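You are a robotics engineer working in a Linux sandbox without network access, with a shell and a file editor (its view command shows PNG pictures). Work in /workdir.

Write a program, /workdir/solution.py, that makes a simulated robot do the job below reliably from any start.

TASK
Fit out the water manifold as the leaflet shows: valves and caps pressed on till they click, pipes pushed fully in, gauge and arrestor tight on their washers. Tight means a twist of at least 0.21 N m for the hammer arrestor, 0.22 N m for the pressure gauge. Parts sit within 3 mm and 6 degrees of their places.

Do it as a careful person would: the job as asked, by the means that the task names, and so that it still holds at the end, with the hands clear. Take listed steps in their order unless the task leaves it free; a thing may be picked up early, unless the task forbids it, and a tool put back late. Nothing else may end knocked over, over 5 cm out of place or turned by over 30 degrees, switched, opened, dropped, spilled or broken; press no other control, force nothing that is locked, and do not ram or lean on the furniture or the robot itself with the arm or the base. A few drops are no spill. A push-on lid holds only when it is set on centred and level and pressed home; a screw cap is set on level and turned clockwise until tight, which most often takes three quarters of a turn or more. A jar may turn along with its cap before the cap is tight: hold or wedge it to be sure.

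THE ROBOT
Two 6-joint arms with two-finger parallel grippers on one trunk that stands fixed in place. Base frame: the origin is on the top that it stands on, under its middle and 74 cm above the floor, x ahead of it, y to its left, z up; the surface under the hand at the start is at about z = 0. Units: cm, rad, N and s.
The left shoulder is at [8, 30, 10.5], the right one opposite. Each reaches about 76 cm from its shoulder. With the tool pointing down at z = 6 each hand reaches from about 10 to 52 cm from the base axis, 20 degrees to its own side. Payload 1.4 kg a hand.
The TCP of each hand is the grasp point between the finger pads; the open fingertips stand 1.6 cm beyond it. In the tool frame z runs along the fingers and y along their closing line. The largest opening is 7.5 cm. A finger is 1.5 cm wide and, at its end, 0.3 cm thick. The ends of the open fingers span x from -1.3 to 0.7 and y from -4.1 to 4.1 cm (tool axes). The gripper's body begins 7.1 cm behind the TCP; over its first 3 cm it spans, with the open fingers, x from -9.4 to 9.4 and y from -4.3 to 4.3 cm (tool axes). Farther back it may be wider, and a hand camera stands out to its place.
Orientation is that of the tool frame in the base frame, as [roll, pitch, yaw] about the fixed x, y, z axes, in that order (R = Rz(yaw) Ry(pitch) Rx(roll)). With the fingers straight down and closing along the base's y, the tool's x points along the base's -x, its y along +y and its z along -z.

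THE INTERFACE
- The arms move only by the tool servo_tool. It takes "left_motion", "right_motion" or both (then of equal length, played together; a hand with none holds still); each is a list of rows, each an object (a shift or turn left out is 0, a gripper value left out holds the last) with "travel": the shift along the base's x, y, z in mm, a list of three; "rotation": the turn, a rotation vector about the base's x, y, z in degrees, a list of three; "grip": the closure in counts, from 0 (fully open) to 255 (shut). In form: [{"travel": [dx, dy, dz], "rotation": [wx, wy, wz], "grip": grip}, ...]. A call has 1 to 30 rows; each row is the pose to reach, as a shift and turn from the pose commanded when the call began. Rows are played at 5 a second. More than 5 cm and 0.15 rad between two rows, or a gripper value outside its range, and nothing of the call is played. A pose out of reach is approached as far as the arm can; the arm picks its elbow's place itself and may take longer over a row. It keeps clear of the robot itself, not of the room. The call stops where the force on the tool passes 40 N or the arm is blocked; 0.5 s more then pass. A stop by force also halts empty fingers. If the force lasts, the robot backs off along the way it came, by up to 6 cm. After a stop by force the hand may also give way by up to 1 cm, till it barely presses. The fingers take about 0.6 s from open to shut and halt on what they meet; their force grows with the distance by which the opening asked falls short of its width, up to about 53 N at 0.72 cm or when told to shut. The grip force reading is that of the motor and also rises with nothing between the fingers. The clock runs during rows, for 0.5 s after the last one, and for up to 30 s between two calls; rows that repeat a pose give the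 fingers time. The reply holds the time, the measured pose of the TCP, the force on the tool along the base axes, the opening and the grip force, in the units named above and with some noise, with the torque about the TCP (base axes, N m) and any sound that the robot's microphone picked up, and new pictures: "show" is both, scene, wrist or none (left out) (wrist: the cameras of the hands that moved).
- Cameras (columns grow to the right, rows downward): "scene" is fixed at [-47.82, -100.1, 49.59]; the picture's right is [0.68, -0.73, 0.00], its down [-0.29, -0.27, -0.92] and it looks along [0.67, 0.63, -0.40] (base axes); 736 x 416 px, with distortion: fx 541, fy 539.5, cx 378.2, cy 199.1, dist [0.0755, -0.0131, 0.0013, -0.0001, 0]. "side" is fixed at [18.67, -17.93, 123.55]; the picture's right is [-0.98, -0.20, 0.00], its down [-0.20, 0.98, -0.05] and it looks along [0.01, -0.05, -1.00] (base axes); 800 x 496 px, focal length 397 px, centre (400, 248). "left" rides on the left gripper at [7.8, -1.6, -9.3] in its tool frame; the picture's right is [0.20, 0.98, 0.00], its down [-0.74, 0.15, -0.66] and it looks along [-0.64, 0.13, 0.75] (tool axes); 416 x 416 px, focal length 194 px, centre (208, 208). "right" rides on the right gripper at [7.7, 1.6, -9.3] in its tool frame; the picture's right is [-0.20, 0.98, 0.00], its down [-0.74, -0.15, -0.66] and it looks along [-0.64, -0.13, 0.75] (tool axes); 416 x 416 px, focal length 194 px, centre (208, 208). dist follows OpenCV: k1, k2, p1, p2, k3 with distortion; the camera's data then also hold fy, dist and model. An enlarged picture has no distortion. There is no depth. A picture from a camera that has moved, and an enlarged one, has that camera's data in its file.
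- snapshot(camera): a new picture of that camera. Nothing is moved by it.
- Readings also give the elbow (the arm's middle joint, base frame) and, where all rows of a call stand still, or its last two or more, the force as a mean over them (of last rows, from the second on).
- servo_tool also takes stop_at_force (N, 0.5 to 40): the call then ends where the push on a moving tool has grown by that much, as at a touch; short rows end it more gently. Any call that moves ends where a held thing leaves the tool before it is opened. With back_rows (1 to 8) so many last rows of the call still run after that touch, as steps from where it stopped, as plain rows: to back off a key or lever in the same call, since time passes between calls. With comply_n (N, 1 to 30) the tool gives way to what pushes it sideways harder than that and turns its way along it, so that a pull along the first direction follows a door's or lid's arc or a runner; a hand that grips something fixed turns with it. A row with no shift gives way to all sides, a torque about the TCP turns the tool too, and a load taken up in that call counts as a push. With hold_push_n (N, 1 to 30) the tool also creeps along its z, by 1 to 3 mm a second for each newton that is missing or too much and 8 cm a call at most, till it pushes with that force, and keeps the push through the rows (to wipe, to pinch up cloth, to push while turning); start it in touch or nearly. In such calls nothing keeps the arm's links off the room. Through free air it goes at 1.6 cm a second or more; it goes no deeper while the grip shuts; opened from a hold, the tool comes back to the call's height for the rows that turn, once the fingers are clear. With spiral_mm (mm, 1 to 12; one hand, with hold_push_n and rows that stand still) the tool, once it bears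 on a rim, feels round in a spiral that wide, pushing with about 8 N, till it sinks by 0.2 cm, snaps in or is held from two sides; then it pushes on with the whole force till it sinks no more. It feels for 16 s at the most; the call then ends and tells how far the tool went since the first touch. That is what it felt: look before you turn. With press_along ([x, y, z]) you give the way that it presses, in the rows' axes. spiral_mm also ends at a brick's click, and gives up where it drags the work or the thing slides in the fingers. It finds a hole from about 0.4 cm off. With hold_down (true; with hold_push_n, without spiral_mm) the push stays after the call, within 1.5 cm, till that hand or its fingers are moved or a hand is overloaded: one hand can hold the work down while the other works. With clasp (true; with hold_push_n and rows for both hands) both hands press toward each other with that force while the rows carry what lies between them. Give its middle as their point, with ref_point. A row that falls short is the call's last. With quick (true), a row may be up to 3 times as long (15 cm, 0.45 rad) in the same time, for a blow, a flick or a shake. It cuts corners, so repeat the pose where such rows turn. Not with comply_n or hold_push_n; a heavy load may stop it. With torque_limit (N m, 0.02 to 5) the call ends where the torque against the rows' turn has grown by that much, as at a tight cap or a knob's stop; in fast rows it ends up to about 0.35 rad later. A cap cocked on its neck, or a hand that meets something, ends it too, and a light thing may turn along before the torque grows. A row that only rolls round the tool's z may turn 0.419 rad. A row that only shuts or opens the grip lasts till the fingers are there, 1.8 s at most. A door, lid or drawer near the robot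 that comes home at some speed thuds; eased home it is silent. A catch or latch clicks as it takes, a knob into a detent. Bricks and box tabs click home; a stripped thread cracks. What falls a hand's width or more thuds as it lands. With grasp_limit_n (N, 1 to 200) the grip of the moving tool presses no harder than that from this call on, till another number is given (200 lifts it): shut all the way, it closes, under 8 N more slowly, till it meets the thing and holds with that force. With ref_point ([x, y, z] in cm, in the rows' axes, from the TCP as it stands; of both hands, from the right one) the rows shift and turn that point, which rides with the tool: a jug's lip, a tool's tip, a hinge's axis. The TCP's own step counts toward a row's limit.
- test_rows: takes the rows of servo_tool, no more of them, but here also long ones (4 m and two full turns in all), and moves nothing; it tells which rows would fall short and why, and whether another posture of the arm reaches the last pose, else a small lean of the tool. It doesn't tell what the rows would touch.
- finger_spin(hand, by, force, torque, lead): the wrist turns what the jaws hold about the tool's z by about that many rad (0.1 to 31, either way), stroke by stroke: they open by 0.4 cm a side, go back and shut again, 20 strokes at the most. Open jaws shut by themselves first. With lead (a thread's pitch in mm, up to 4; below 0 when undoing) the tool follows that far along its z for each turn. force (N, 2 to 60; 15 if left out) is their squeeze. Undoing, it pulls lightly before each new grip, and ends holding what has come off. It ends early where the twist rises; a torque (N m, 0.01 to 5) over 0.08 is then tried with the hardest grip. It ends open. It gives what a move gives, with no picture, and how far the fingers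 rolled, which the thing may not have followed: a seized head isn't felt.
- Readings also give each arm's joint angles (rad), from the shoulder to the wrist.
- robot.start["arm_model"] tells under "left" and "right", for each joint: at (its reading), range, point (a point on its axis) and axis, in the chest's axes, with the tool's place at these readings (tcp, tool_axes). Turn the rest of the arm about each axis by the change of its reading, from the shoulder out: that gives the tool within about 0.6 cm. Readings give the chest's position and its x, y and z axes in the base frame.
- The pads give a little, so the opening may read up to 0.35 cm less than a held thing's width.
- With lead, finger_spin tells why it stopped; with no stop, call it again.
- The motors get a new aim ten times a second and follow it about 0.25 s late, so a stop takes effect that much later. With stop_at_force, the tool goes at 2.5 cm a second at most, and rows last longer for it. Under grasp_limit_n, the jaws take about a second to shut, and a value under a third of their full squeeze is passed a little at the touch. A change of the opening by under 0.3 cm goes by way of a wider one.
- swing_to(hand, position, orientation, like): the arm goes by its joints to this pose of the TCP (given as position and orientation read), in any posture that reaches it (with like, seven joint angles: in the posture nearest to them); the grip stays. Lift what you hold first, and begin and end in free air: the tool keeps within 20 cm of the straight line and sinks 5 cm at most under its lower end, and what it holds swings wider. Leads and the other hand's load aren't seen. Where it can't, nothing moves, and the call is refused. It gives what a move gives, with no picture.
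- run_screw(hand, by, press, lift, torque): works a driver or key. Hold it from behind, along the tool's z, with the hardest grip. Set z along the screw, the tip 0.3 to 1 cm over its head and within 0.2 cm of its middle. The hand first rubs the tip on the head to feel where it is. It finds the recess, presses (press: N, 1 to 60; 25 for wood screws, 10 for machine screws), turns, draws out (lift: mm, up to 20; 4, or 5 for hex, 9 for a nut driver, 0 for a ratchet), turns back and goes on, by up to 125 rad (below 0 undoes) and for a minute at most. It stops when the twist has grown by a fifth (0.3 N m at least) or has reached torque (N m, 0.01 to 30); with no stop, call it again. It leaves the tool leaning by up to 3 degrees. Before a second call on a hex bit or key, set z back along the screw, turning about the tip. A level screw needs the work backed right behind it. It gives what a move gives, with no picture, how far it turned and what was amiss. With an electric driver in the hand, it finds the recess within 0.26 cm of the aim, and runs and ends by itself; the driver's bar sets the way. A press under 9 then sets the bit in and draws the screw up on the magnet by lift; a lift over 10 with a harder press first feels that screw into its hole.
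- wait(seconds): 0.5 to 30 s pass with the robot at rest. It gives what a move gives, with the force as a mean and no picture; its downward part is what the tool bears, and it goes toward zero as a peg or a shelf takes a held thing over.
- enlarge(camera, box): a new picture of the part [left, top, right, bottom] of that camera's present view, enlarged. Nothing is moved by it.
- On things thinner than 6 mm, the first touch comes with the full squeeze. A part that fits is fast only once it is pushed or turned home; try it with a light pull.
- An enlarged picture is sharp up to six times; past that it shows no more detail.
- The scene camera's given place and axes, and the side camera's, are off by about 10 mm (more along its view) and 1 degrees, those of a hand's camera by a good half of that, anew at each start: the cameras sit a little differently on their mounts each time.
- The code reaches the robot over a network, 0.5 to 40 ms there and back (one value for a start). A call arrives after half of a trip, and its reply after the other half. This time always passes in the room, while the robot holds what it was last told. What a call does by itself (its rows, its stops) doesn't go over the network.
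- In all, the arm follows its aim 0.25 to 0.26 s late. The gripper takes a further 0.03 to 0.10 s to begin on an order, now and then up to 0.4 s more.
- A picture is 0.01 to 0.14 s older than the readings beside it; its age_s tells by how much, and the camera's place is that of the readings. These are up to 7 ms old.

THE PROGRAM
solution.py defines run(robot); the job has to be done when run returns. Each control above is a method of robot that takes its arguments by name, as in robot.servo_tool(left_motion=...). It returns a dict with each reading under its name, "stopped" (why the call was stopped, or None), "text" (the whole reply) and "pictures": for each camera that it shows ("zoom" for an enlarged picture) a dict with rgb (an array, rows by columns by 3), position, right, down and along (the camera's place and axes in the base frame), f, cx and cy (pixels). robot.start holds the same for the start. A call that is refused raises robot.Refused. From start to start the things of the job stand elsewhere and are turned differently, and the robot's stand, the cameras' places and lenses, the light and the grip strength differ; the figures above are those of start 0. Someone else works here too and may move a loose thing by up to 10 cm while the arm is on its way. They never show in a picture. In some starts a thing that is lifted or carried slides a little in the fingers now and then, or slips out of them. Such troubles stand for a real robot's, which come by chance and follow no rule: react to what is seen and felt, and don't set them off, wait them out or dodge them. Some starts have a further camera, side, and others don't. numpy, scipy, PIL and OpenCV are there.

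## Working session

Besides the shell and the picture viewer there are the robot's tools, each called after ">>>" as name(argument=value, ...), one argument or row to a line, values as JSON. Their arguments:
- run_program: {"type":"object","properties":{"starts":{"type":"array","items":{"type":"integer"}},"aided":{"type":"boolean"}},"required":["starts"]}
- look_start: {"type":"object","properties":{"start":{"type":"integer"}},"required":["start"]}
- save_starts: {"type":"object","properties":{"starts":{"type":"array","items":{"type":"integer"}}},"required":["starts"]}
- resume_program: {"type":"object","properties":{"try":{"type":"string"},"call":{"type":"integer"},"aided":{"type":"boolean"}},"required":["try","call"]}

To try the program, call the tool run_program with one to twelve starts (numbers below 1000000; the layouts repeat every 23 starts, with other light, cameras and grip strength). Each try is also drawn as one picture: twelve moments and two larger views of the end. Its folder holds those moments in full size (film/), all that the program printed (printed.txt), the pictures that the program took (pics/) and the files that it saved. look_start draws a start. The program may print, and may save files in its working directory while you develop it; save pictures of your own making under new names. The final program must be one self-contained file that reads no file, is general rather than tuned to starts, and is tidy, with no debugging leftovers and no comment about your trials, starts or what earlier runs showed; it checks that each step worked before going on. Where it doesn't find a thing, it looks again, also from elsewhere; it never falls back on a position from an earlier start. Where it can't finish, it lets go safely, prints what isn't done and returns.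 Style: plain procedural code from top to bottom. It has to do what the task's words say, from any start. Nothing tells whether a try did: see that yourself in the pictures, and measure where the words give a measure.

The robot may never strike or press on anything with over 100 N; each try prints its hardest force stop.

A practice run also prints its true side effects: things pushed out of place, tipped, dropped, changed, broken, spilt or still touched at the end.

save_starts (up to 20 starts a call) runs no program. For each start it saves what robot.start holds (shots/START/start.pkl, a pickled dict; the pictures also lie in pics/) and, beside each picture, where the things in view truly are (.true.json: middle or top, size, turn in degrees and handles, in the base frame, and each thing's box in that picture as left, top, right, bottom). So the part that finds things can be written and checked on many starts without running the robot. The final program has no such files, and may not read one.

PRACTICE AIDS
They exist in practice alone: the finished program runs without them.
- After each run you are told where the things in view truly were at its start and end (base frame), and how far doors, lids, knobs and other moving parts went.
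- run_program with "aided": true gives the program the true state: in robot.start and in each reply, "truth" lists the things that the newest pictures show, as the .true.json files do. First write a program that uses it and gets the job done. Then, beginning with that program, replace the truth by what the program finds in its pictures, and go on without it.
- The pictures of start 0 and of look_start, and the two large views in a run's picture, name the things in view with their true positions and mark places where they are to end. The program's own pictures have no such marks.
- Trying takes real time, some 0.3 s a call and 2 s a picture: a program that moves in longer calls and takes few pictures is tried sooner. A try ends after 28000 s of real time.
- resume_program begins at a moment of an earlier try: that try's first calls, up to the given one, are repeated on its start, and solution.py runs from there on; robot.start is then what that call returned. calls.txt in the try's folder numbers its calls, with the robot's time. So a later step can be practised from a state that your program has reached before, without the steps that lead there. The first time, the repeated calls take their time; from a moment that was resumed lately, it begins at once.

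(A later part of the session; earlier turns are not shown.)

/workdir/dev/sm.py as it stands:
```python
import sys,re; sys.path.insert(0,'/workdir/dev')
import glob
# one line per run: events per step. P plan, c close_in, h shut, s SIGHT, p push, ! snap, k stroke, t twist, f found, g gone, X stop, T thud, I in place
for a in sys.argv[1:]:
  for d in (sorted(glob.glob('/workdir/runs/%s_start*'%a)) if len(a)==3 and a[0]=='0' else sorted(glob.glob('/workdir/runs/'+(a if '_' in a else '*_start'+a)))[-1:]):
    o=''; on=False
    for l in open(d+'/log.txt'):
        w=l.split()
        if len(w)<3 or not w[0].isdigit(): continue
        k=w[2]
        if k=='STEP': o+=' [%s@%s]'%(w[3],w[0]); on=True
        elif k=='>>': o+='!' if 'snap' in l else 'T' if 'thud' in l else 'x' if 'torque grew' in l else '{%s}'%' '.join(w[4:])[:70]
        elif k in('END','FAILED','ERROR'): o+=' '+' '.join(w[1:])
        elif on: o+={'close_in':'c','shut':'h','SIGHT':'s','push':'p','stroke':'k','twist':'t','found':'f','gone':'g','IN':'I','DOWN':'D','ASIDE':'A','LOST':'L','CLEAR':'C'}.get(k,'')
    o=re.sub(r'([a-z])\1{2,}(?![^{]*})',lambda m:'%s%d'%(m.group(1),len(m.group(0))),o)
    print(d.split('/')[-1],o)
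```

```bash
cd /workdir && cat src/40_arm.py src/80_mount.py
```

```text
# ---------------------------------------------------------------- the arms' geometry

LINKS = ((at(z=10.5), Z), (at(x=2), Y), (at(z=26.4), Y), (at(x=-6, z=24.5), Y), (at(z=7.4), X), (SAME, Z))
FLANGE_TO_TOOL = at(4.4, 0, 16.63)
LOWEST = np.array([-2.56, -1.515, 0.52, -1.515, -1.515, -2.04])
HIGHEST = np.array([2.56, 2.04, 3.03, 1.515, 1.515, 2.04])
WEIGHTS = ((1, 13.7, (0, 0, 13.2)), (2, 9.8, (-3, 0, 12.25)), (3, 4.4, (5, 0, 5)), (4, 3.9, (0, 0, 0)),
           (5, 5.9, (0.3, 0, 7)))
STIFFNESS = np.array([95, 95, 95, 10, 10, 10.0])
SAG = np.radians([0, 0.07, 0.12, 0.37, 0.6, 0])
PLAY = np.radians([0.14, 0.05, 0.02, 0.03, 0.03, 0.04])
# What an arm's calibration holds: its stand, the joints' offsets, sag and play, and the camera's seat.
TRIM_SPREAD = np.r_[0.01, 0.01, 0.1, 3, 3, 1, np.radians([0.01, 1.5, 1.5, 4, 4, 4]), SAG / 2 + 1e-6, PLAY / 2,
                    0.01, 0.01, 0.01, 0.1, 0.1, 0.1]


def chain(joints):
    """The frames of the six links and of the tool, on the arm's own foot."""
    frames = [SAME]
    for k, (link, axis) in enumerate(LINKS):
        frames.append(frames[-1] @ link @ turn(axis, joints[..., k]))
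    return frames[1:] + [frames[-1] @ FLANGE_TO_TOOL]


def solve(tool):
    """The joint angles for tool poses given on the arm's own foot; NaN where out of reach."""
    wrist = (tool @ inv(FLANGE_TO_TOOL))[..., :3, 3]
    swing = np.arctan2(wrist[..., Y], wrist[..., X])
    hand = turn(Z, -swing) @ tool
    pitch = np.arctan2(hand[..., 0, 2], hand[..., 2, 2]) % (2 * np.pi)
    out = np.hypot(wrist[..., X], wrist[..., Y]) - 2 - 7.4 * np.sin(pitch)
    high = wrist[..., Z] - 10.5 - 7.4 * np.cos(pitch)
    upper, fore = 26.4, np.hypot(24.5, 6)
    cosine = (out ** 2 + high ** 2 - upper ** 2 - fore ** 2) / (2 * upper * fore)
    bend = np.arccos(np.where(abs(cosine) < 1.01, cosine.clip(-1, 1), np.nan))
    shoulder = np.arctan2(out, high) - np.arctan2(fore * np.sin(bend), upper + fore * cosine)
    elbow = bend + np.arctan2(6, 24.5)
    return np.stack([swing, shoulder, elbow, pitch - shoulder - elbow, -np.arcsin(hand[..., 1, 2].clip(-1, 1)),
                     np.arctan2(hand[..., 1, 0], hand[..., 1, 1])], axis=-1)


def leeway(joints):
    """How far the joints are from their nearest limit; negative where they cannot be taken."""
    return np.nan_to_num(np.minimum(joints - LOWEST, HIGHEST - joints).min(-1), nan=-1.0)


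def torques(frames, point, force):
    """The joint torques (N m) that a force at a point on the arm amounts to."""
    moments = np.cross(np.eye(3), force) / 100
    return np.stack([((point - frame[..., :3, 3]) @ moments * frame[..., :3, axis]).sum(-1)
                     for frame, (_, axis) in zip(frames, LINKS)], axis=-1)


def own_weight(joints):
    frames = chain(joints)
    return sum(torques(frames, (frames[link] @ at(*middle))[..., :3, 3], -weight * UP) * (np.arange(6) <= link)
               for link, weight, middle in WEIGHTS)


def joint_error(trim, load, way=0.0):
    """By how much the true joint angles exceed their readings."""
    slack = np.radians(0.15) * np.tanh(load / 0.05) * (np.arange(6) == 4)
    return trim[6:12] + (SAG + trim[12:18]) * load + slack - (PLAY + trim[18:24]) * way


def true_tool(arm, trim, joints, load, way):
    tool = chain(joints + joint_error(trim, load, way))[-1]
    return nudge(arm["stand"], trim[:6]) @ tool @ nudge(SAME, trim[24:])


def footing(arm):
    """The frame in the world on which the calibrated joints build."""
    return nudge(arm["stand"], arm["trim"][:6])


def tool_at(arm, joints, way=0.0):
    """The tool's true pose in the world at these joint readings."""
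    return true_tool(arm, arm["trim"], joints, own_weight(joints), way)


def tool_now(arm):
    return tool_at(arm, arm["joints"], arm["way"])


def joints_for(arm, tool):
    """The joint readings at which the tool truly has this pose in the world."""
    trim = arm["trim"]
    joints = solve(inv(footing(arm)) @ tool @ inv(nudge(SAME, trim[24:])))
    return joints - joint_error(trim, own_weight(joints - trim[6:12]))


def true_joints(arm, joints):
    """The angles at which the joints really stand at these readings."""
    angles = solve(inv(arm["pedestal"]) @ tool_at(arm, joints))
    return np.where(np.isnan(angles), joints, angles)


def calibrate(arm):
    """Fit the arm's trim to all the places where its camera has seen the manifold."""
    joints, way, tools, pivots, roots = (np.array(column) for column in zip(*arm["fixes"]))
    load = own_weight(joints)
    spots = inv(tools) @ np.array([at(*pivot) for pivot in pivots])

    def misfit(trim):
        return np.einsum("nij,nj->ni", roots, gap(tools @ spots, true_tool(arm, trim, joints, load, way) @ spots))

    trim = arm["trim"]
    for softness in (30, 6, 3):
        now = misfit(trim)
        weight = np.repeat(1 / (1 + (now ** 2).sum(1) / softness ** 2), 6) ** 0.5
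        rates = np.array([(misfit(trim + 1e-5 * e) - now).ravel() / 1e-5 for e in np.eye(len(trim))])
        trim = trim - np.linalg.solve(rates * weight @ rates.T + np.diag(TRIM_SPREAD ** -2),
                                      rates * weight @ now.ravel() + trim / TRIM_SPREAD ** 2)
    arm["trim"] = trim
    # The readings are true in the posture that the arm began in, which tells where its foot really stands.
    shift = (tool_at(arm, arm["first"]) - footing(arm) @ chain(arm["first"])[-1])[:2, 3]
    arm["pedestal"] = at(*shift, -footing(arm)[Z, 3]) @ footing(arm)
    log("calibrate", arm["name"], len(joints), np.sort(norm(misfit(trim), axis=1))[[0, len(joints) // 2, -1]])  #D


# ---------------------------------------------------------------- moving an arm

def new_arm(robot, name):
    side = 1 if name == "left" else -1
    arm = {"robot": robot, "name": name, "side": side, "foot": at(6, 30 * side), "stand": at(6, 30 * side),
           "trim": np.zeros(len(TRIM_SPREAD)), "fixes": [], "way": np.zeros(6), "load": None, "heard": "",
           "table": None, "grasps": {}, "objections": {}, "lag": np.repeat([0.005, 0.009], [2, 4]),
           "doubt": doubts(0.003, 0.004)}
    take_reading(arm, robot.start)
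    arm.update(aim=arm["joints"], first=arm["joints"], pedestal=arm["stand"], berth=tucked(arm, -1.2))
    picture = robot.start["pictures"][name]
    camera = at(*picture["position"])
    camera[:3, :3] = Rotation.from_matrix(np.c_[picture["right"], picture["down"], picture["along"]]).as_matrix()
    arm["camera"] = inv(arm["foot"] @ chain(arm["joints"])[-1]) @ camera
    arm["lens"] = {"f": picture["f"], "centre": np.array([picture["cx"], picture["cy"]]), "size": len(picture["rgb"])}
    return arm


def take_reading(arm, reply):
    name = arm["name"]
    tool = at(*reply[name + "_position"])
    tool[:3, :3] = Rotation.from_euler("xyz", reply[name + "_orientation"]).as_matrix()
    arm["joints"] = solve(inv(arm["foot"]) @ tool)
    arm["width"] = reply[name + "_width"]
    arm["force"] = np.array(reply.get(name + "_mean force", reply[name + "_wrist_force"]))
    arm["twist"] = reply[name + "_ft_torque"][Z]
    arm["heard"] += reply.get("text", "").lower()
    arm["reply"] = reply  #D


def objection(arm, path):
    """Ask the robot why it would not take these postures, if at all; it keeps a margin of its own from its body."""
    hub = np.r_[path[0][0], tucked(arm, 0)[1:5], path[0][5]]
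    way_in = [*np.linspace(arm["aim"], hub, 6)[1:], *np.linspace(hub, path[0], 5)[1:-1]]
    try:
        text = arm["robot"].test_rows(**rows_for(arm, [*way_in, *path]))["text"]
    except arm["robot"].Refused:
        return "refused"
    short = re.search(r"fall short: row (\d+, )*(\d+)", text)
    return text if short and int(short[2]) > len(way_in) else ""


def row_count(path):
    """How many rows each step of a joint path needs at full speed.

    A nearly straight elbow has to move slowly, or the hand strays from its readings.
    """
    path = np.asarray(path)
    tools = chain(path)[-1]
    steps = gap(tools[:-1], tools[1:])
    return np.maximum.reduce([norm(steps[:, :3], axis=1) / 0.14, norm(steps[:, 3:], axis=1) / 4.6,
                              abs(np.diff(path, axis=0)).max(1) / 0.25, abs(np.diff(18 / (path[:, 2] - 0.1)))])


def rows_for(arm, path):
    """The rows that take the tool from its commanded pose along a joint path."""
    tools = chain(np.array([arm["aim"], *path]))[-1]
    return {arm["name"] + "_motion": [{"rotation": np.degrees(step[:3]).tolist(), "travel": (10 * step[3:]).tolist()}
                                      for step in gap(tools[0], tools[1:])]}


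def play(arm, path, **options):
    """Command one row for each set of joint angles. Tells whether all of them were played."""
    path = np.array([arm["aim"], *np.clip(path, LOWEST - 0.015, HIGHEST + 0.015)])
    path = [row for a, b, count in zip(path, path[1:], row_count(path))
            for row in np.linspace(a, b, int(count * 0.97) + 2)[1:]]
    for first in range(0, len(path), 30):
        try:
            reply = arm["robot"].servo_tool(**rows_for(arm, path[first:first + 30]), **options)
        except arm["robot"].Refused:
            log("ERROR refused")  #D
            return False
        take_reading(arm, reply)
        short = re.search(r"out of reach.*?row (\d+)", reply["text"])
        arm["aim"] = arm["joints"] if reply["stopped"] else path[first:first + (int(short[1]) if short else 30)][-1]
        if reply["stopped"] or short:
            arm["doubt"] = doubts(0.05, 0.001)
            return False
    return True


def trail(arm, joints):
    """How far friction keeps each joint behind its aim; the shoulder rubs the more, the more it bears."""
    return arm["lag"] * (1 + 0.18 * abs(own_weight(joints)) * (np.arange(6) == 1))


def doubts(aim, lag):
    """The covariance of the commanded pose and the six lags, from their spreads as angles."""
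    return np.diag(np.repeat([aim, 30 * aim, lag, lag], 3) ** 2)


def learn_friction(arm, way):
    """Kalman step on the commanded pose and the joints' friction, from where they came to rest going that way."""
    def corrected(error):
        return solve(at(*error[3:6]) @ chain(aim)[-1] @ nudge(SAME, np.r_[error[:3], 0, 0, 0]))

    aim, doubt = arm["aim"], arm["doubt"]
    surprise = arm["joints"] + trail(arm, aim) * way - aim
    rates = np.vstack([[(corrected(1e-5 * e) - aim) / 1e-5 for e in np.eye(6)],
                       -np.diag(trail(arm, aim) / arm["lag"] * way)])
    scatter = rates.T @ doubt @ rates + np.diag(np.where(way == 0, 0.012, 0.003) ** 2)
    oddness = surprise @ inv(scatter) @ surprise / 20
    gain = doubt @ rates @ inv(scatter) / max(oddness, 1)
    if leeway(corrected(gain @ surprise)) > -1:
        arm["aim"] = corrected(gain @ surprise)
        arm["lag"] = np.clip(arm["lag"] + (gain @ surprise)[6:], 0.001, 0.03)
        arm["doubt"] = doubt - gain @ rates.T @ doubt + doubts(0.0002 + 0.005 * np.clip(oddness - 1, 0, 2), 0.0004)


def follow(arm, route, speed=1.0, free=True, **options):
    """Go along a joint path, easing in and out and leading the joints' friction. Tells whether it got there.

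    A move that ends free of any touch also teaches how much friction there is.
    """
    route = np.array([arm["joints"], *route])
    if np.isnan(route).any():
        return False
    fine = np.vstack([np.linspace(a, b, 8, endpoint=False) for a, b in zip(route, route[1:])] + [route[-1]])
    marks = np.r_[0, np.cumsum(row_count(fine) + 1e-6)]
    count = int(marks[-1] / speed) + 4
    pace = np.minimum(np.minimum(np.arange(1, count + 1) / 2, np.arange(count, 0, -1) / 3.5 - 0.15), 1)
    path = np.array([np.interp(np.cumsum(pace) / pace.sum() * marks[-1], marks, joint) for joint in fine.T]).T
    ways = [np.clip((arm["aim"] - arm["joints"]) / trail(arm, arm["joints"]), -1, 1)]
    for step in np.diff([route[0], *path], axis=0):
        ways.append(np.clip(ways[-1] + step / 0.002, -1, 1))
    last_stretch = path[-1] - [route[0], *path][-min(count + 1, 7)]
    path = path + trail(arm, path) * ways[1:]
    if not play(arm, [*path, path[-1]], **options):
        return False
    way = np.sign(last_stretch) * (last_stretch * ways[-1] > 0.015)
    arm["way"] = np.where(way == 0, arm["way"], way)
    log("  follow", len(path), "miss", (1000 * (arm["joints"] - route[-1])).round(), "way", way, "lag", (1000 * arm["lag"]).round(), arm["force"], arm["twist"])  #D
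    if free:
        learn_friction(arm, way)
    return True


def eased(arm, tool, most=0.5):
    """The joints for a pose, with the tool leant outward about its tip as far as the wrist needs."""
    outward = tool[:3, 3] - arm["stand"][:3, 3]
    hinge = at(*tool[:3, 3]) @ turn(Z, np.arctan2(outward[Y], outward[X]))
    choices = joints_for(arm, hinge @ turn(Y, -np.arange(0, most, 0.01)) @ inv(hinge) @ tool)
    return choices[np.argmax(leeway(choices).clip(max=0.02).round(2))]


def line(arm, start, end):
    """The joint path that takes the tool straight from one pose toward another, as far as it can."""
    step = gap(start, end)
    shares = np.linspace(0, 1, int(norm(step[3:]) / 1.5 + 10 * norm(step[:3])) + 2)[1:]
    path = np.array([eased(arm, nudge(start, share * step)) for share in shares])
    return path[np.cumprod(leeway(path) > -0.05) > 0].clip(LOWEST, HIGHEST)


def slide(arm, tool, speed=0.4, free=True):
    path = line(arm, tool_now(arm), tool)
    return len(path) > 0 and follow(arm, path, speed, free)


def set_jaws(arm, width, force=200):
    """Open the jaws to a width, or shut them (width 0) with at most that force."""
    rows = [{"grip": int(np.clip(round(255 * (1 - width / 7.5)), 0, 255))}] * 3
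    take_reading(arm, arm["robot"].servo_tool(**{arm["name"] + "_motion": rows}, grasp_limit_n=force))


def regain(arm):
    """Where a call was cut short, the pose that the motors aim at is unsure; a free move up shows it."""
    if arm["doubt"][0, 0] > 0.02 ** 2:
        slide(arm, at(z=3) @ tool_now(arm))


def run_up(arm, start, end, spot):
    """A posture near the start from which every joint has to move to the end, so that none sticks."""
    goal = joints_for(arm, end)
    step = np.nan_to_num(eased(arm, start) - goal)
    choices = goal + np.where(abs(step) > 0.03, step, list(itertools.product((-0.028, 0.028), repeat=6)))
    cramped = 30 * (0.01 - leeway(choices)).clip(0) + [max(1 - elbow_room(arm, joints), 0) for joints in choices]
    return choices[np.argmin(norm((tool_at(arm, choices) - start) @ np.r_[spot, 1], axis=1) + cramped)]


def press(arm, tool, point, force):
    """Aim the soft joints so far beyond a near pose that the tool, held there, pushes on a point with a force."""
    joints = eased(arm, tool)
    if leeway(joints) < -0.05:
        return False
    own = inv(footing(arm))
    strain = torques(chain(joints + arm["trim"][6:12]), apply(own, point), own[:3, :3] @ force) / STIFFNESS
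    onward = np.nan_to_num(joints_for(arm, at(*unit(force)) @ tool) - joints)
    aim = joints + strain + trail(arm, joints) * np.clip(onward / 0.01, -1, 1)
    return play(arm, [*np.linspace(arm["aim"], aim, 5)[1:], aim])


def relax(arm):
    """Take the strain off the joints."""
    play(arm, [*np.linspace(arm["aim"], arm["joints"], 4)[1:], arm["joints"]])


# ---------------------------------------------------------------- fitting a part

# For each kind: its seat on the manifold or on a valve, how deep it goes on, and the pushes to try (N).
FITS = {"washer": (at(z=BOSS_SEAT), 1.73, [0.5, 1]), "arrestor": (at(z=6.6), 0.58, []), "gauge": (at(z=6.6), 0.58, []),
        "cap": (at(z=STUB_SEAT), 2.18, range(8, 25, 4)), "pipe": (OUTLET @ at(z=5.95), 2.36, range(4, 11, 3)),
        "valve": (at(z=STUB_SEAT) @ turn(Z, -QUARTER), 2.18, range(8, 25, 4)),
        "handle": (at(z=5.63), 1.14, range(3, 13, 3))}
CLICKING, THREADED = ("cap", "valve"), ("arrestor", "gauge")
TIGHT_LEVEL, THREAD_DROP, TIGHT_TWIST = 5.9, 0.18 / (2 * np.pi), 0.4
# Where to feel for an opening that the part misses although the two look lined up.
FEELERS = 0.2 * np.array([(0, 0), (0, 0), (1, 0), (0, 1), (0, -1), (-1, 0), (1.4, 1.4), (1.4, -1.4), (-1.4, 0)])


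def tip_of(part):
    return np.array([0.0, 0.0, SHAPES[part["kind"]]["low"][Z]])


def offset(part, pose, goal):
    """Where a part's tip is from its place, in the goal's axes."""
    return apply(inv(goal) @ pose, tip_of(part)) - tip_of(part)


def started(part, goal):
    """Whether a part is some way on its place. The deeper it is, the less it matters how central it looks."""
    off = offset(part, part["pose"], goal)
    deep = FITS[part["kind"]][1] - 0.28 - off[Z]
    return deep > 0 and norm(off[:2]) < min(0.3 + 2 * deep, 0.8)


def sight_up(job, arm, goal, free=False):
    """Look at the held part and its place together. Gives the goal as the arm reckons it; None without the part."""
    if not check_hold(job, arm, free):
        return None
    part = arm["load"]
    tip = apply(part["pose"], tip_of(part))
    view = photograph(arm, tip, 22)
    take_fix(arm, view, standing_in(job, view), free)
    part["pose"] = tool_now(arm) @ part["held"]
    aim = at(*apply(tool_now(arm) @ inv(tool_in(view)), tip) - tip) @ goal
    log(" SIGHT", part["kind"], offset(part, part["pose"], aim), np.degrees(gap(aim, part["pose"])[:3]), "drift", aim[:3, 3] - goal[:3, 3], arm["force"])  #D
    aside = offset(part, part["pose"], aim)[:2]
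    return aim @ at(*aside - aside.clip(-0.1, 0.1)) if started(part, aim) else aim


def push(arm, aim, force):
    """Press the held part on along the way to its place. Gives how far it went."""
    part = arm["load"]
    out = offset(part, tool_now(arm) @ part["held"], aim)[Z]
    # A pipe may catch in its fitting where it halts, so it goes home in one stroke.
    ahead = aim @ at(z=-0.2 if part["kind"] == "pipe" else max(out - 0.6, -0.2))
    if out > -0.9 and holding(arm):
        press(arm, ahead @ inv(part["held"]), apply(ahead, tip_of(part)), -force * aim[:3, Z])
    log("  push", force, offset(part, tool_now(arm) @ part["held"], aim), np.degrees(gap(aim, tool_now(arm) @ part["held"])[:3]), arm["force"])  #D
    return out - offset(part, tool_now(arm) @ part["held"], aim)[Z]


def enter(job, arm, goal):
    """Start the held part onto its place. Gives the goal as the arm reckons it, or None if it would not go."""
    part = arm["load"]
    depth, lead, misses = FITS[part["kind"]][1], np.zeros(2), 0
    if not travel(job, arm, eased(arm, at(z=1.8) @ goal @ at(z=depth + 0.7) @ inv(part["held"]))):
        return None
    aim = sight_up(job, arm, goal, True)
    for _ in range(12):
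        if aim is None or misses == len(FEELERS):
            break
        back, rim, inside = (aim @ at(*lead + FEELERS[misses], depth + out) @ inv(part["held"])
                             for out in (0.7, 0.3, -0.3 if part["kind"] == "pipe" else -0.9))
        if leeway(joints_for(arm, np.array([rim, inside]))).min() < -0.04:
            break
        out = offset(part, part["pose"], aim)[Z]
        drawn_back = eased(arm, at(*goal[:3, Z] * max(depth + 0.5 - out, 0)) @ tool_now(arm))
        follow(arm, [drawn_back, run_up(arm, at(z=1) @ back, rim, apply(part["held"], tip_of(part)))], 0.4)
        if not follow(arm, [eased(arm, rim), eased(arm, inside)], 0.15, False):
            break
        if part["kind"] == "pipe":
            push(arm, aim @ at(*lead + FEELERS[misses]), 2)
        aim = sight_up(job, arm, goal)
        if aim is not None:
            if started(part, aim):
                return aim
            miss = offset(part, part["pose"], aim)[:2] - FEELERS[misses]
            lead = (lead - 0.6 * miss).clip(-0.4, 0.4)
            misses += norm(miss) < 0.15
    slide(arm, at(z=1) @ at(*2 * goal[:3, Z]) @ tool_now(arm))
    return None


def push_home(job, arm, goal, aim):
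    """Press the started part on, harder and rocking it where it sticks. Tells whether it went home."""
    part = arm["load"]
    kind = part["kind"]
    for effort, rocking in ((1.0, 0.0), (1.2, 1.5), (1.4, 2.5)):
        for force, aside in zip(FITS[kind][2], rocking * (0.3 if kind == "pipe" else 1) * FEELERS[1:]):
            for _ in range(8):
                if "snap" in arm["heard"] or push(arm, aim @ at(*aside), effort * force) <= 0.2:
                    break
        relax(arm)
        aim = sight_up(job, arm, goal)
        if aim is None or "snap" in arm["heard"]:
            break
        if kind not in CLICKING and offset(part, part["pose"], aim)[Z] < (0.9 if kind == "washer" else 0.17):
            return True
    return "snap" in arm["heard"]


def twist_on(arm, drag):
    """Turn the held part on in small steps while the twist keeps rising. Tells whether it got tight."""
    for step in range(7):
        aim = solve(nudge(chain(arm["aim"])[-1], np.array([0, 0, -0.06, 0, 0, 0])))
        if leeway(aim) < -0.02 or not play(arm, [aim] * 3):
            break
        log("  twist", arm["twist"], drag, arm["joints"])  #D
        if not 0.05 * (step - 1) < arm["twist"] - drag < TIGHT_TWIST:
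            break
    return arm["twist"] - drag >= TIGHT_TWIST


def screw_down(job, arm, aim, fresh):
    """Turn the held part clockwise, stroke by stroke and slowly toward the end. Tells whether it got tight."""
    part = arm["load"]
    grasp, angles, things = inv(aim) @ tool_now(arm), np.arange(40, -41, -1) * 0.1, around(job, arm)
    free = [leeway(joints) > 0.03 and elbow_room(arm, joints) > 0 and clearance(arm_balls(arm, joints, 7.5), things) > 0.2
            for joints in joints_for(arm, aim @ turn(Z, angles) @ grasp)]
    first, last = 40 - np.cumprod(free[39::-1]).sum(), 40 + np.cumprod(free[41:]).sum()
    here, turned, opening, drags = 40, 0.0, arm["width"] + 2.6, [0.1]
    for _ in range(50):
        start, easy = here, fresh and turned + angles[here] - angles[last] < 20
        tools = aim @ at(z=fresh * max(TIGHT_LEVEL - aim[Z, 3], -turned * THREAD_DROP)) @ turn(Z, angles) @ grasp
        through = follow(arm, joints_for(arm, at(z=-0.25) @ tools[start:last + 1]), 1.0 if easy else 0.6, False,
                         torque_limit=0.45 if easy else 0.3)
        here = first + np.argmin(norm(joints_for(arm, tools[first:last + 1]) - arm["joints"], axis=1))
        turned += angles[start] - angles[here]
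        log(" stroke", first, start, here, last, turned, through, arm["twist"], arm["force"], arm["width"], tool_now(arm)[Z, 3])  #D
        if through and arm["twist"] < np.median(drags) + 0.15:
            drags.append(arm["twist"])
        elif twist_on(arm, max(np.median(drags), 0)):
            return True
        if not holding(arm) or turned > 50:
            break
        if through or here > last - 4:
            set_jaws(arm, opening)
            follow(arm, joints_for(arm, tools[first:here + 1][::-1]))
            set_jaws(arm, 0)
            here = first
    return False


def in_place(job, arm, part, goal):
    """Look at a part that has been let go on its place. Gives how far it stands out; infinity if it isn't there."""
    view, axis = photograph(arm, apply(goal, SHAPES[part["kind"]]["middle"]), 20), abs(goal[:3, Z])
    part.update(pose=goal, spread=np.r_[0.01 + 0.1 * axis, 0.05 + 0.5 * axis])
    take_fix(arm, view, standing_in(job, view))
    sights = [(view, part["kind"], SAME, hand_in(view) + [MANIFOLD] + standing_in(job, view, part))]
    fits = [fit(sights, goal @ at(z=out), part["spread"], CLOSELY) for out in (0, 0.6, 1.2, 1.8)]
    pose, score, _ = fits[0] if fits[0][1] > best_of(fits)[1] - 0.1 else best_of(fits)
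    step = gap(goal, unspun(part["kind"], pose, goal))
    out = 0.0 if "snap" in arm["heard"] else max(step[3:] @ goal[:3, Z], 0)
    part["pose"] = nudge(goal, step * np.r_[axis, 0, 0, 0]) @ at(z=out * (out > 0.18))
    agreement = colour_match(view, paints(view, []), part)[0]
    log(" IN PLACE", part["kind"], view["id"], fits[0][1], score, agreement, step * ([57.3] * 3 + [1] * 3))  #D
    mark("fit%04d" % view["id"], (view["eye"], part["kind"], pose))  #D
    return out if agreement > 0.1 else np.inf


def mount(job, move):
    """Fit the held part at the move's end and let go of it. Tells whether it is seen to sit there."""
    arm, goal = move["arm"], move["end"]
    part, arm["heard"] = arm["load"], ""
    threaded, aim = part["kind"] in THREADED, enter(job, arm, goal)
    if aim is None:
        job["setbacks"].append(goal @ inv(part["held"]))
        return False
    for attempt in range(3):
        if attempt and not take_hold(job, part, dict(move, start=part["pose"])):
            break
        done = screw_down(job, arm, aim, attempt == 0) if threaded else push_home(job, arm, goal, aim)
        let_go(arm)
        out = in_place(job, arm, part, at(z=threaded * (TIGHT_LEVEL - goal[Z, 3])) @ goal)
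        if done and out < (0.45 if part["kind"] == "pipe" else 0.3):
            return True
        if part["kind"] not in CLICKING + THREADED and out < 0.12 * (1 + attempt):
            return True
    return False
```

```bash
cd /workdir && python dev/sm.py 031 | sed -E 's/( [0-9.]+ ERROR travel)+/ E/g; s/hand out of reach, approached as far as the arm can: row [0-9]+ \(row [0-9]*/OOR/g' | cut -c1-700; cat dev/main.py dev/lg dev/ed.py
```

```text
031_start50  [0@223]chs3ppsI [1@259]chssp3sI [2@295]cchssk6xkttI [3@358]chssk6xkttI [4@438]chssp!psI [5@505]f [5@793]chssp!psI [6@838]chssp!psI [7@869]chD [7@894]chssp!psI [8@925]cchD [8@952]cchssp!psI [9@984]cchD [9@1007]chsADf [9@1066]chD [9@1108]chssp!psI [10@1139]chspsp3sI [11@1304]chspspsp3sI [12@1391]chspspsp5sI [13@1522]chspspspsp3sI [14@1591]chssp5sI [15@1625]chssp5sI [16@1661]cchssp5sI [17@1707]chssp5sI 1593.3 END 199.587
031_start60  [0@208]cchssp3sI [1@251]chssp3sI [2@324]chs3k4xktk4xkttkxkt3kxkttxkttI [3@421]chssk6xkt3I [4@505]chssp!psI [5@564]chs3p!psI [6@603]chssp!psI [7@631]chD [7@662]ch [7@680]cchf [7@709]chssp!psI [8@737]chD [8@765]CcchD [8@831]chssp!psI [9@884]chssp!psI [10@912]chspspspsp3sI [11@1060]chspsp3sI [12@1143]chspsp3sI [13@1254]chspsp3sI [14@1296]cchs3p5sI [15@1342]f [15@1446] Ef [15@1493]CchD [15@1585]f3 [15@1802] 1485.2 END 205.533
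031_start61  [0@235]chssp3sI [1@317]chssp3sI [2@350]chssk7xkt7xkt3I [3@449]Cchf [3@488]chssk6xkttI [4@557]chssp!psI [5@605]chssp!psI [6@638]chD [6@669]chss!psI [7@721]c3hD [7@747] [7@758] [7@767]f [7@783]chssp!psI [8@812]chD [8@840]chssp!psI [9@871]chf [9@889]chs3p!psI [10@922]chspsp3sI [11@1122] E [11@1257]chD [11@1419]chspsp3sI [12@1561]cchspsp3sI [13@1668]chD [13@1794]chspspsp3sI [14@1835]chssp5sI [15@1869]chssp5sI [16@1907]chssp5sI [17@1946]chD [17@1986]chssp5sI 1653.2 END 245.14
031_start62  [0@169]cch [0@199]chssp3sI [1@229]c3hssppsppsppsI [2@278]chssk5xkt3kxkt3I [3@347]chs3kxktkkxkt3k4xkt3kxkttkkxkt3kkxkttI [4@474]chssp!psI [5@505]chssp!psI [6@540]chss!psI [7@570]chD [7@594]chL{stopped in row 1 (right hand): the held thing left the tool; the comma}f [7@612]chf [7@635]chD [7@657]chss!psI [8@694]cchD [8@727]chss!psI [9@777]c3hD [9@806]chs3!psI [10@839]chspspsp3sI [11@932]chspspsp3sI [12@989]chspsp3sI [13@1035]chspsp3sI [14@1069]chs4p5sI [15@1114]chs3p5sI [16@1171]chs4p5sI [17@1214]chD [17@1256]chs3p5sI 1943.8 END 247.997
031_start65  [0@234]ch [0@271]cch [0@303]chgf [0@337]chs3p3sI [1@396]chssppsppsppsIf4 [1@456]f [1@466]ff [1@644] 590.6 END 305.425
031_start66  [0@183]chD [0@313]chssp4sI [1@377]chssp3sI [2@541]chssk6xkt3I [3@625]cchs3kxkt4k16xktI [4@791]chssp!psI [5@826]chssp!psI [6@860]chssp!psI [7@899]ch{stopped in row 6 (right hand): the held thing left the tool; the comma}f [7@924]chss!psI [8@950]chD [8@974]chss!psI [9@1015]chss!psI [10@1047]cchspsp3sI [11@1155]chspsp3sI [12@1205]chspsp3sI [13@1289]chspsp3sI [14@1345]cchssp5sI [15@1380]chssp6sI [16@1411]chssp4sI [17@1439]cchD [17@1486]chssp5sI 1694.3 END 252.915
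031_start67  [0@305]chssp3sI [1@400]chssp3sI [2@432]chssk6xkt4ktxkttI [3@539]chssk5xkt3kxkt3xktI [4@606]chssp!psI [5@649]chs3p!psI [6@682]chssp!psI [7@734]chss!psI [8@810]fch EA ED [8@836]chs3p!psI [9@867]chssp!psI [10@897]chspspspspsp5sI [11@1025]chspsp3sI [12@1174]chspsp3sI [13@1254]chspspspsp3sI [14@1305]chssp5sI [15@1399]CchD [15@1471]chD [15@1501]chssp5sI [16@1541]chssp5sI [17@1602]chssp5sI 1451.5 END 223.434
031_start68  E [0@231]chssp3sI [1@301]gchssp3sI [2@334]chssk6xkttI [3@416]f [3@435]chssk6xkttxktxkttI [4@528]chssp!psI [5@564]chD [5@606]chssp!psI [6@650]chss!psI [7@705]chD [7@726]chssp!psI [8@761]chD [8@784]fch [8@805]chss!psI [9@835]ch{stopped in row 6 (right hand): the held thing left the tool; the comma}f [9@872]chD [9@899]chss!psI [10@928]CchD [10@1043]chspspspsp3sI [11@1092]chspsp3sI [12@1161]chspsp4sI [13@1266]chspsp3sI [14@1311]chssp5sI [15@1375]chD [15@1405]chssp5sI [16@1448]chssp5sI [17@1501]chs3p5sI 1407.3 END 171.24
031_start69  E [0@248]chssp3sI [1@449]chssp3sI [2@484]chssk6xkttI [3@618]chssk5xkt3kxkttI [4@698]chssp!psI [5@759]chssp!psI [6@787]chssp!psI [7@950]chssp!psI [8@984]chD [8@1006]chssp!psI [9@1040]cchD [9@1069]chssp!psI [10@1102]chspspsp3sI [11@1298]chspspsp3sI [12@1440]chspsp4sI [13@1600]chspspsp3sI [14@1679]chssp5sI [15@1711]chD [15@1734]chssp5sI [16@1765]chssp5sI [17@1794]chssp5sI 1357.0 END 200.449
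031_start72  [0@187]chssp3sI [1@245]chssp3sI [2@274]chssk6xkttI [3@359]cchssk5xkt3kxkt3I [4@428]CchD [4@519]chssp!psI [5@552]chssp!psI [6@582]chssp!psI [7@634]chssp!psI [8@663]chD [8@690]chssp!psI [9@719]chD [9@741]f [9@753]chssp!psI [10@782]chspspspsp3sI [11@951]C{left OOR}{left OOR} E{left OOR} [11@1119]{left OOR}cchspspspsp3sI [12@1241]chspsp3sI [13@1416]chspspspspspspspspspspspspsAD [13@1539]chspspspsp3sI [14@1666]CchD [14@1702]chssp5sI [15@1842]chssp6sI [16@1933]chssp5sI [17@1969]f [17@2012]c{left OOR} [17@2048]c{left OOR} [17@2090]f Ef4 [17@2276] 1707.4 END 283.936
031_start74  [0@217]chssp3sI [1@352]chssp3sI [2@384]chssk6xkt3I [3@493]chssk6xkttI [4@553]chssp!psI [5@665]chD [5@699]chssp!psI [6@726]chssp!psI [7@918]chssp!psI [8@952]chD [8@973]chss!psI [9@998]cchD [9@1020]chssp!psI [10@1047]chspspspsp3sI [11@1246]chspspspsp3sI [12@1328]chspsp3sI [13@1465]ch EAD [13@1535]chspspspsp3sI [14@1581]chs3p5sI [15@1622]chssp4{right OOR}psI [16@1676]cchssp5sI [17@1746]chs3p5sI 1473.7 END 239.439
031_start78  E [0@283]CcchD [0@328]cchssp3sI [1@559]gf [1@571]ff [1@719]c3h [1@759]c4Th [1@923] 697.5 END 189.292
import os; os.environ['OPENBLAS_NUM_THREADS']='1'
import core,devlog,pickle,glob,shutil,time
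from core import *
def final(robot):
    P=[]
    for cam,box in (('side',None),('scene',None)):
        try: P.append(robot.snapshot(camera=cam)['pictures'][cam])
        except Exception: pass
    job=devlog.unmark(sorted(glob.glob('marks/*_job.pkl'))[-1])[0]; a=job['arms'][0]; B=a['foot']@inv(nudge(a['stand'],a['trim'][:6]))
    for cam,p in zip(('side','scene')[-len(P):],list(P)):
        for y in (-12,12):
            d=apply(B,(-2,y,8))-p['position']; z=d@p['along']; u,v=p['cx']+p['f']*(d@p['right'])/z,p['cy']+p['f']*(d@p['down'])/z; h=15*p['f']/z
            try: P.append(robot.enlarge(camera=cam,box=[int(u-h),int(v-h),int(u+h),int(v+h)])['pictures']['zoom'])
            except Exception: pass
    pickle.dump(P,open('out.pkl','wb'))
def whole(robot):
    shutil.copy('/workdir/dev/core.py','core_used.py')
    robot=devlog.Spy(robot); core.run(robot); log("END",time.process_time()); final(robot)
def part(robot,path,last=18):
    robot=devlog.Spy(robot); job,n=devlog.unmark(sorted(glob.glob('/workdir/runs/'+path))[-1],robot)
    while n<last and do_step(job,n): n+=1
    travel(job, job["arms"][0], tucked(job["arms"][0], -1.2)); log('END',n); final(robot)
def some(robot,steps):
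    shutil.copy('/workdir/dev/core.py','core_used.py'); robot=devlog.Spy(robot)
    job = new_job(robot)
    assert get_bearings(job); sweep(job, [step[:2] for step in STEPS]); bad=[]
    for n in steps:
        if len(bad)<2 and not do_step(job,n): bad.append(n); log('FAILED',n)
    travel(job, job["arms"][0], tucked(job["arms"][0], -1.2)); log('END',bad,time.process_time()); print(bad); final(robot)
def dry(job,first=0,last=18):
    out=[]
    for n,(kind,colour,y) in enumerate(STEPS[:last]):
        goal=at(y=y)@FITS[kind][0]
        for v in job['parts']:
            if v['fitted'] and v['kind']=='valve' and abs(v['pose'][1,3]-y)<1: goal=v['pose']@FITS[kind][0]
        L=loose(job,kind,colour); s=''; t=time.process_time()
        if not L: out.append('%d:MISSING'%n); job['parts'].append(dict(kind=kind,colour=colour,pose=goal,fitted=True,spread=ON_A_TOP)); continue
        part=L[0]
        for k in range(7 if n>=first else 0):
            m=choose_move(job,n,True)
            if m is None: s+='NONE'; break
            c=all(m['part'] is not p for p in L) and m
            if c: c['part']['pose']=c['end']; s+='[%s%.0f]'%(c['part']['kind'][0].upper(),c['total']); continue
            part=m['part']; part['pose']=m['end']; s+=m['arm']['name'][0]+('%.0f'%m['total'] if k==0 else '')
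            if m['final']: break
        part.update(pose=goal,fitted=True)
        if n>=first: out.append('%d:%s'%(n,s)+('(%.0fs)'%(time.process_time()-t) if time.process_time()-t>8 else '')); log('DRY',out[-1])
    return ' '.join(out)
def plans(robot):
    shutil.copy('/workdir/dev/core.py','core_used.py'); robot=devlog.Spy(robot); job=new_job(robot)
    assert get_bearings(job); sweep(job,[step[:2] for step in STEPS]); travel(job,job['arms'][0],parked(job['arms'][0]))
    mark('job',(job,0)); log('END',dry(job))
#!/bin/bash
# lg START [from to] : short log
d=$(ls -d /workdir/runs/*_start$1 2>/dev/null | tail -1); [[ $1 == *_* ]] && d=/workdir/runs/$1
awk -v a=${2:-0} -v b=${3:-99999} '$1>=a && $1<=b' $d/log.txt | grep -Ev "${4:-guess|follow|calibrate|travel|  fix|found}" | sed -E 's/ +/ /g; s/\[ /[/g; s/ \]/]/g; s/np.float64//g; s/([0-9]\.[0-9]{3})[0-9]+/\1/g' | cut -c1-${W:-170}
import glob
def F(p): return glob.glob('/workdir/src/%s*.py'%p)[0] if '/' not in str(p) else p
def sub(p,a,b):
    p=F(p); t=open(p).read(); assert t.count(a)>=1,(p,a); open(p,'w').write(t.replace(a,b))
def put(p,new):
    "replace (or append) the top-level functions given in new"
    import re
    p=F(p); t=open(p).read()
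    for f in re.split(r'\n\n\n(?=def )',new.strip('\n')):
        name=re.match(r'def (\w+)',f).group(1); m=re.search(r'^def %s\(.*?\n\n\n'%name,t,re.S|re.M)
        t=t[:m.start()]+f+'\n\n\n'+t[m.end():] if m else t+f+'\n\n\n'
    open(p,'w').write(t)
def cut(p,*names):
    import re
    p=F(p); t=open(p).read()
    for name in names:
        m=re.search(r'^def %s\(.*?\n\n\n'%name,t,re.S|re.M); t=t[:m.start()]+t[m.end():]
    open(p,'w').write(t)
```

```bash
cd /workdir && W=200 dev/lg 69 1298 1440 | grep -v '>>' | head -50; ls runs/031_start69 runs/031_start69/film; cat dev/show.py
```

```text
1298 971.2 IN PLACE pipe 277 0.359 0.359 0.754 [-0. -0.39 -0.24 -0.11 0.03 -0.02]
1298 971.2 STEP 11 pipe red 3.9
1360 971.2 plan pipe 957 623 [23.26] left 1.6 [0.11 22.81] [-0.88 -0.1 2.34 0.85 -0.03 -0.97 -1.28 0.72 1.19 0.42 0.15 -1.41]
1364 971.2 plan pipe 9417 644 [23.26 29.26 35.27 41.28] left 1.6 [0.11 22.81] [-0.88 -0.1 2.34 0.85 -0.03 -0.97 -1.28 0.72 1.19 0.42 0.15 -1.41]
1368 971.2 plan pipe 957 617 [23.26] left 1.6 [0.11 22.81] [-0.88 -0.1 2.34 0.85 -0.03 -0.97 -1.28 0.72 1.19 0.42 0.15 -1.41]
1372 971.2 plan pipe 10229 638 [23.26 29.26 35.27 41.28] left 1.6 [0.11 22.81] [-0.88 -0.1 2.34 0.85 -0.03 -0.97 -1.28 0.72 1.19 0.42 0.15 -1.41]
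1376 971.2 plan pipe 957 623 [23.26] left 1.6 [0.11 22.81] [-0.88 -0.1 2.34 0.85 -0.03 -0.97 -1.28 0.72 1.19 0.42 0.15 -1.41]
1380 971.2 plan pipe 9417 644 [23.26 29.26 35.27 41.28] left 1.6 [0.11 22.81] [-0.88 -0.1 2.34 0.85 -0.03 -0.97 -1.28 0.72 1.19 0.42 0.15 -1.41]
1384 971.2 plan pipe 957 623 [23.26] left 1.6 [0.11 22.81] [-0.88 -0.1 2.34 0.85 -0.03 -0.97 -1.28 0.72 1.19 0.42 0.15 -1.41]
1388 971.2 plan pipe 9957 643 [23.26 29.26 35.26 41.26] left 1.6 [0.11 22.81] [-0.88 -0.1 2.34 0.85 -0.03 -0.97 -1.28 0.72 1.19 0.42 0.15 -1.41]
1388 971.2 MOVE pipe left 1.6 23.262 True [-5.3 46.99 0.85] [-1. 0. 0.] [-0.88 -0.1 2.34 0.85 -0.03 -0.97]
1402 1017.8 check_place pipe 281 0.606 [0. -0. 0.18 -0.05 -0.14 0.09] [-5.35 46.85 0.94]
1405 1021.5 check_place pipe 282 0.706 [-0. -0. 0.17 0.06 0.03 0.] [-5.29 46.88 0.94]
1405 1021.5 close_in [0.09 0.11 0.11] [-0.6 -0.9 2.]
1407 1024.4 touch [-0.06 0.14 -0.24] [-0.5 0.1 3.7]
1408 1025.8 shut 1.48
1410 1027.5 check_hold pipe 283 0.536 0.558 [0.03 0.47 0.36 -0.05 0.01 -0.02] [-2.31 0. 0.87] 1.48
1419 1034.4 check_hold pipe 284 0.487 0.519 [0.02 -0.08 0.22 -0. -0.02 -0.] [-2.32 -0.02 0.87] 1.48
1420 1034.4 SIGHT pipe [1.48 -1.83 3.4] [-0.48 -0.29 -0.2] drift [0.02 0.05 -0.] [-1. 0.6 1.]
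1423 1040.1 push 2 [-0.39 0.36 2.02] [1.33 1.65 -2.45] [-7.1 6.7 -0.4]
1424 1040.1 check_hold pipe 286 0.517 0.54 [0.01 -0. 0.07 -0. -0. 0.] [-2.32 -0.02 0.87] 1.48
1425 1040.1 SIGHT pipe [-0.42 0.29 2.35] [1.33 1.61 -2.5] drift [0.35 0.11 -0.03] [-7.1 6.7 -0.4]
1428 1046.0 push 2 [-0.2 0.14 0.07] [0.11 0.57 -0.35] [-4.4 3. -1.6]
1429 1046.0 check_hold pipe 288 0.521 0.558 [0.01 0.07 0.12 -0.01 -0. -0.] [-2.32 -0.02 0.87] 1.48
1430 1046.0 SIGHT pipe [0.07 -0.02 -0.07] [0.11 0.53 -0.48] drift [0.22 0.08 -0.03] [-4.4 3. -1.6]
1431 1047.7 push 4.0 [0.04 0.01 -0.13] [0.43 0.21 -0.49] [-4.2 2.9 0.2]
1432 1049.2 push 7.0 [0.06 0.06 -0.32] [0.44 0.04 -0.38] [-5.9 1.7 1.8]
1433 1050.7 push 10.0 [0.06 0.1 -0.48] [0.57 -0.18 -0.21] [-9.9 4.5 1.1]
1435 1052.0 check_hold pipe 290 0.505 0.555 [0. -0.05 0.03 -0. -0. -0.] [-2.33 -0.02 0.87] 1.48
1436 1052.0 SIGHT pipe [0.09 -0.06 -0.07] [0.56 -0.12 -0.77] drift [0.08 0.06 -0.01] [-3.5 5.2 -2.7]
1440 1056.9 IN PLACE pipe 292 0.499 0.499 0.702 [-0. -0.86 -0.45 -0.02 0.03 -0.04]
1440 1056.9 STEP 12 pipe blue -3.9
runs/031_start69:
calls.txt
core_used.py
film
film.png
log.txt
marks
out.pkl
pics
printed.txt
solution.py
stall.txt
views

runs/031_start69/film:
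00_0s.png
01_37s.png
02_89s.png
03_128s.png
04_203s.png
05_314s.png
06_498s.png
07_686s.png
08_854s.png
09_997s.png
10_1229s.png
11_1357s.png
import sys,os,glob,pickle; sys.path.insert(0,'/workdir/dev')
os.environ['OPENBLAS_NUM_THREADS']='1'
from core import *; from vw import sheet; import devlog
def rundir(s):
    s=str(s)
    return sorted(glob.glob('/workdir/runs/'+(s if '_' in s else '*_start'+s)))[-1]
def view(d,i): return pickle.load(open(f'{d}/views/{i:04d}.pkl','rb'))
def over(v,fits,k=2):
    im=cv2.resize(v['rgb'],None,fx=k,fy=k,interpolation=cv2.INTER_CUBIC)
    for eye,kind,pose in fits:
        w=dict(v,eye=eye)
        for u in (outline(w,kind,pose,hand_in(w),500)[1]+.5)*k-.5: cv2.circle(im,tuple(int(round(x)) for x in u),1,(0,255,0),-1)
    cv2.putText(im,str(v['id']),(5,15*k),0,.5*k,(255,255,0),k)
    return im
def truth(s):
    from ex import true_parts
    w=sorted([p['pose'][:2,3] for p in true_parts(s%23,SAME) if p['kind']=='washer'],key=lambda p:-p[1])
    yaw=np.pi/4 if s%23 in (9,16,19) else 0
    c=(w[0]+w[1])/2-apply(turn(Z,yaw),(-9,-36.5,0))[:2]
    if not yaw: c=np.round(c/5)*5
    M=at(*c)@turn(Z,yaw)
    return M,true_parts(s%23,M)
if __name__=='__main__':
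    os.system("rm -f /workdir/v/a.png")
    d=rundir(sys.argv[1]); ims=[]
    for a in sys.argv[2:]:
        i=int(a.rstrip('r')); ims.append(over(view(d,i),[] if a[-1]=='r' else [devlog.unmark(f) for f in glob.glob(f'{d}/marks/*_fit{i:04d}*.pkl')]))
    c=min(4,len(ims)); sheet(ims,c,'a',.5 if c>2 else .75)
```

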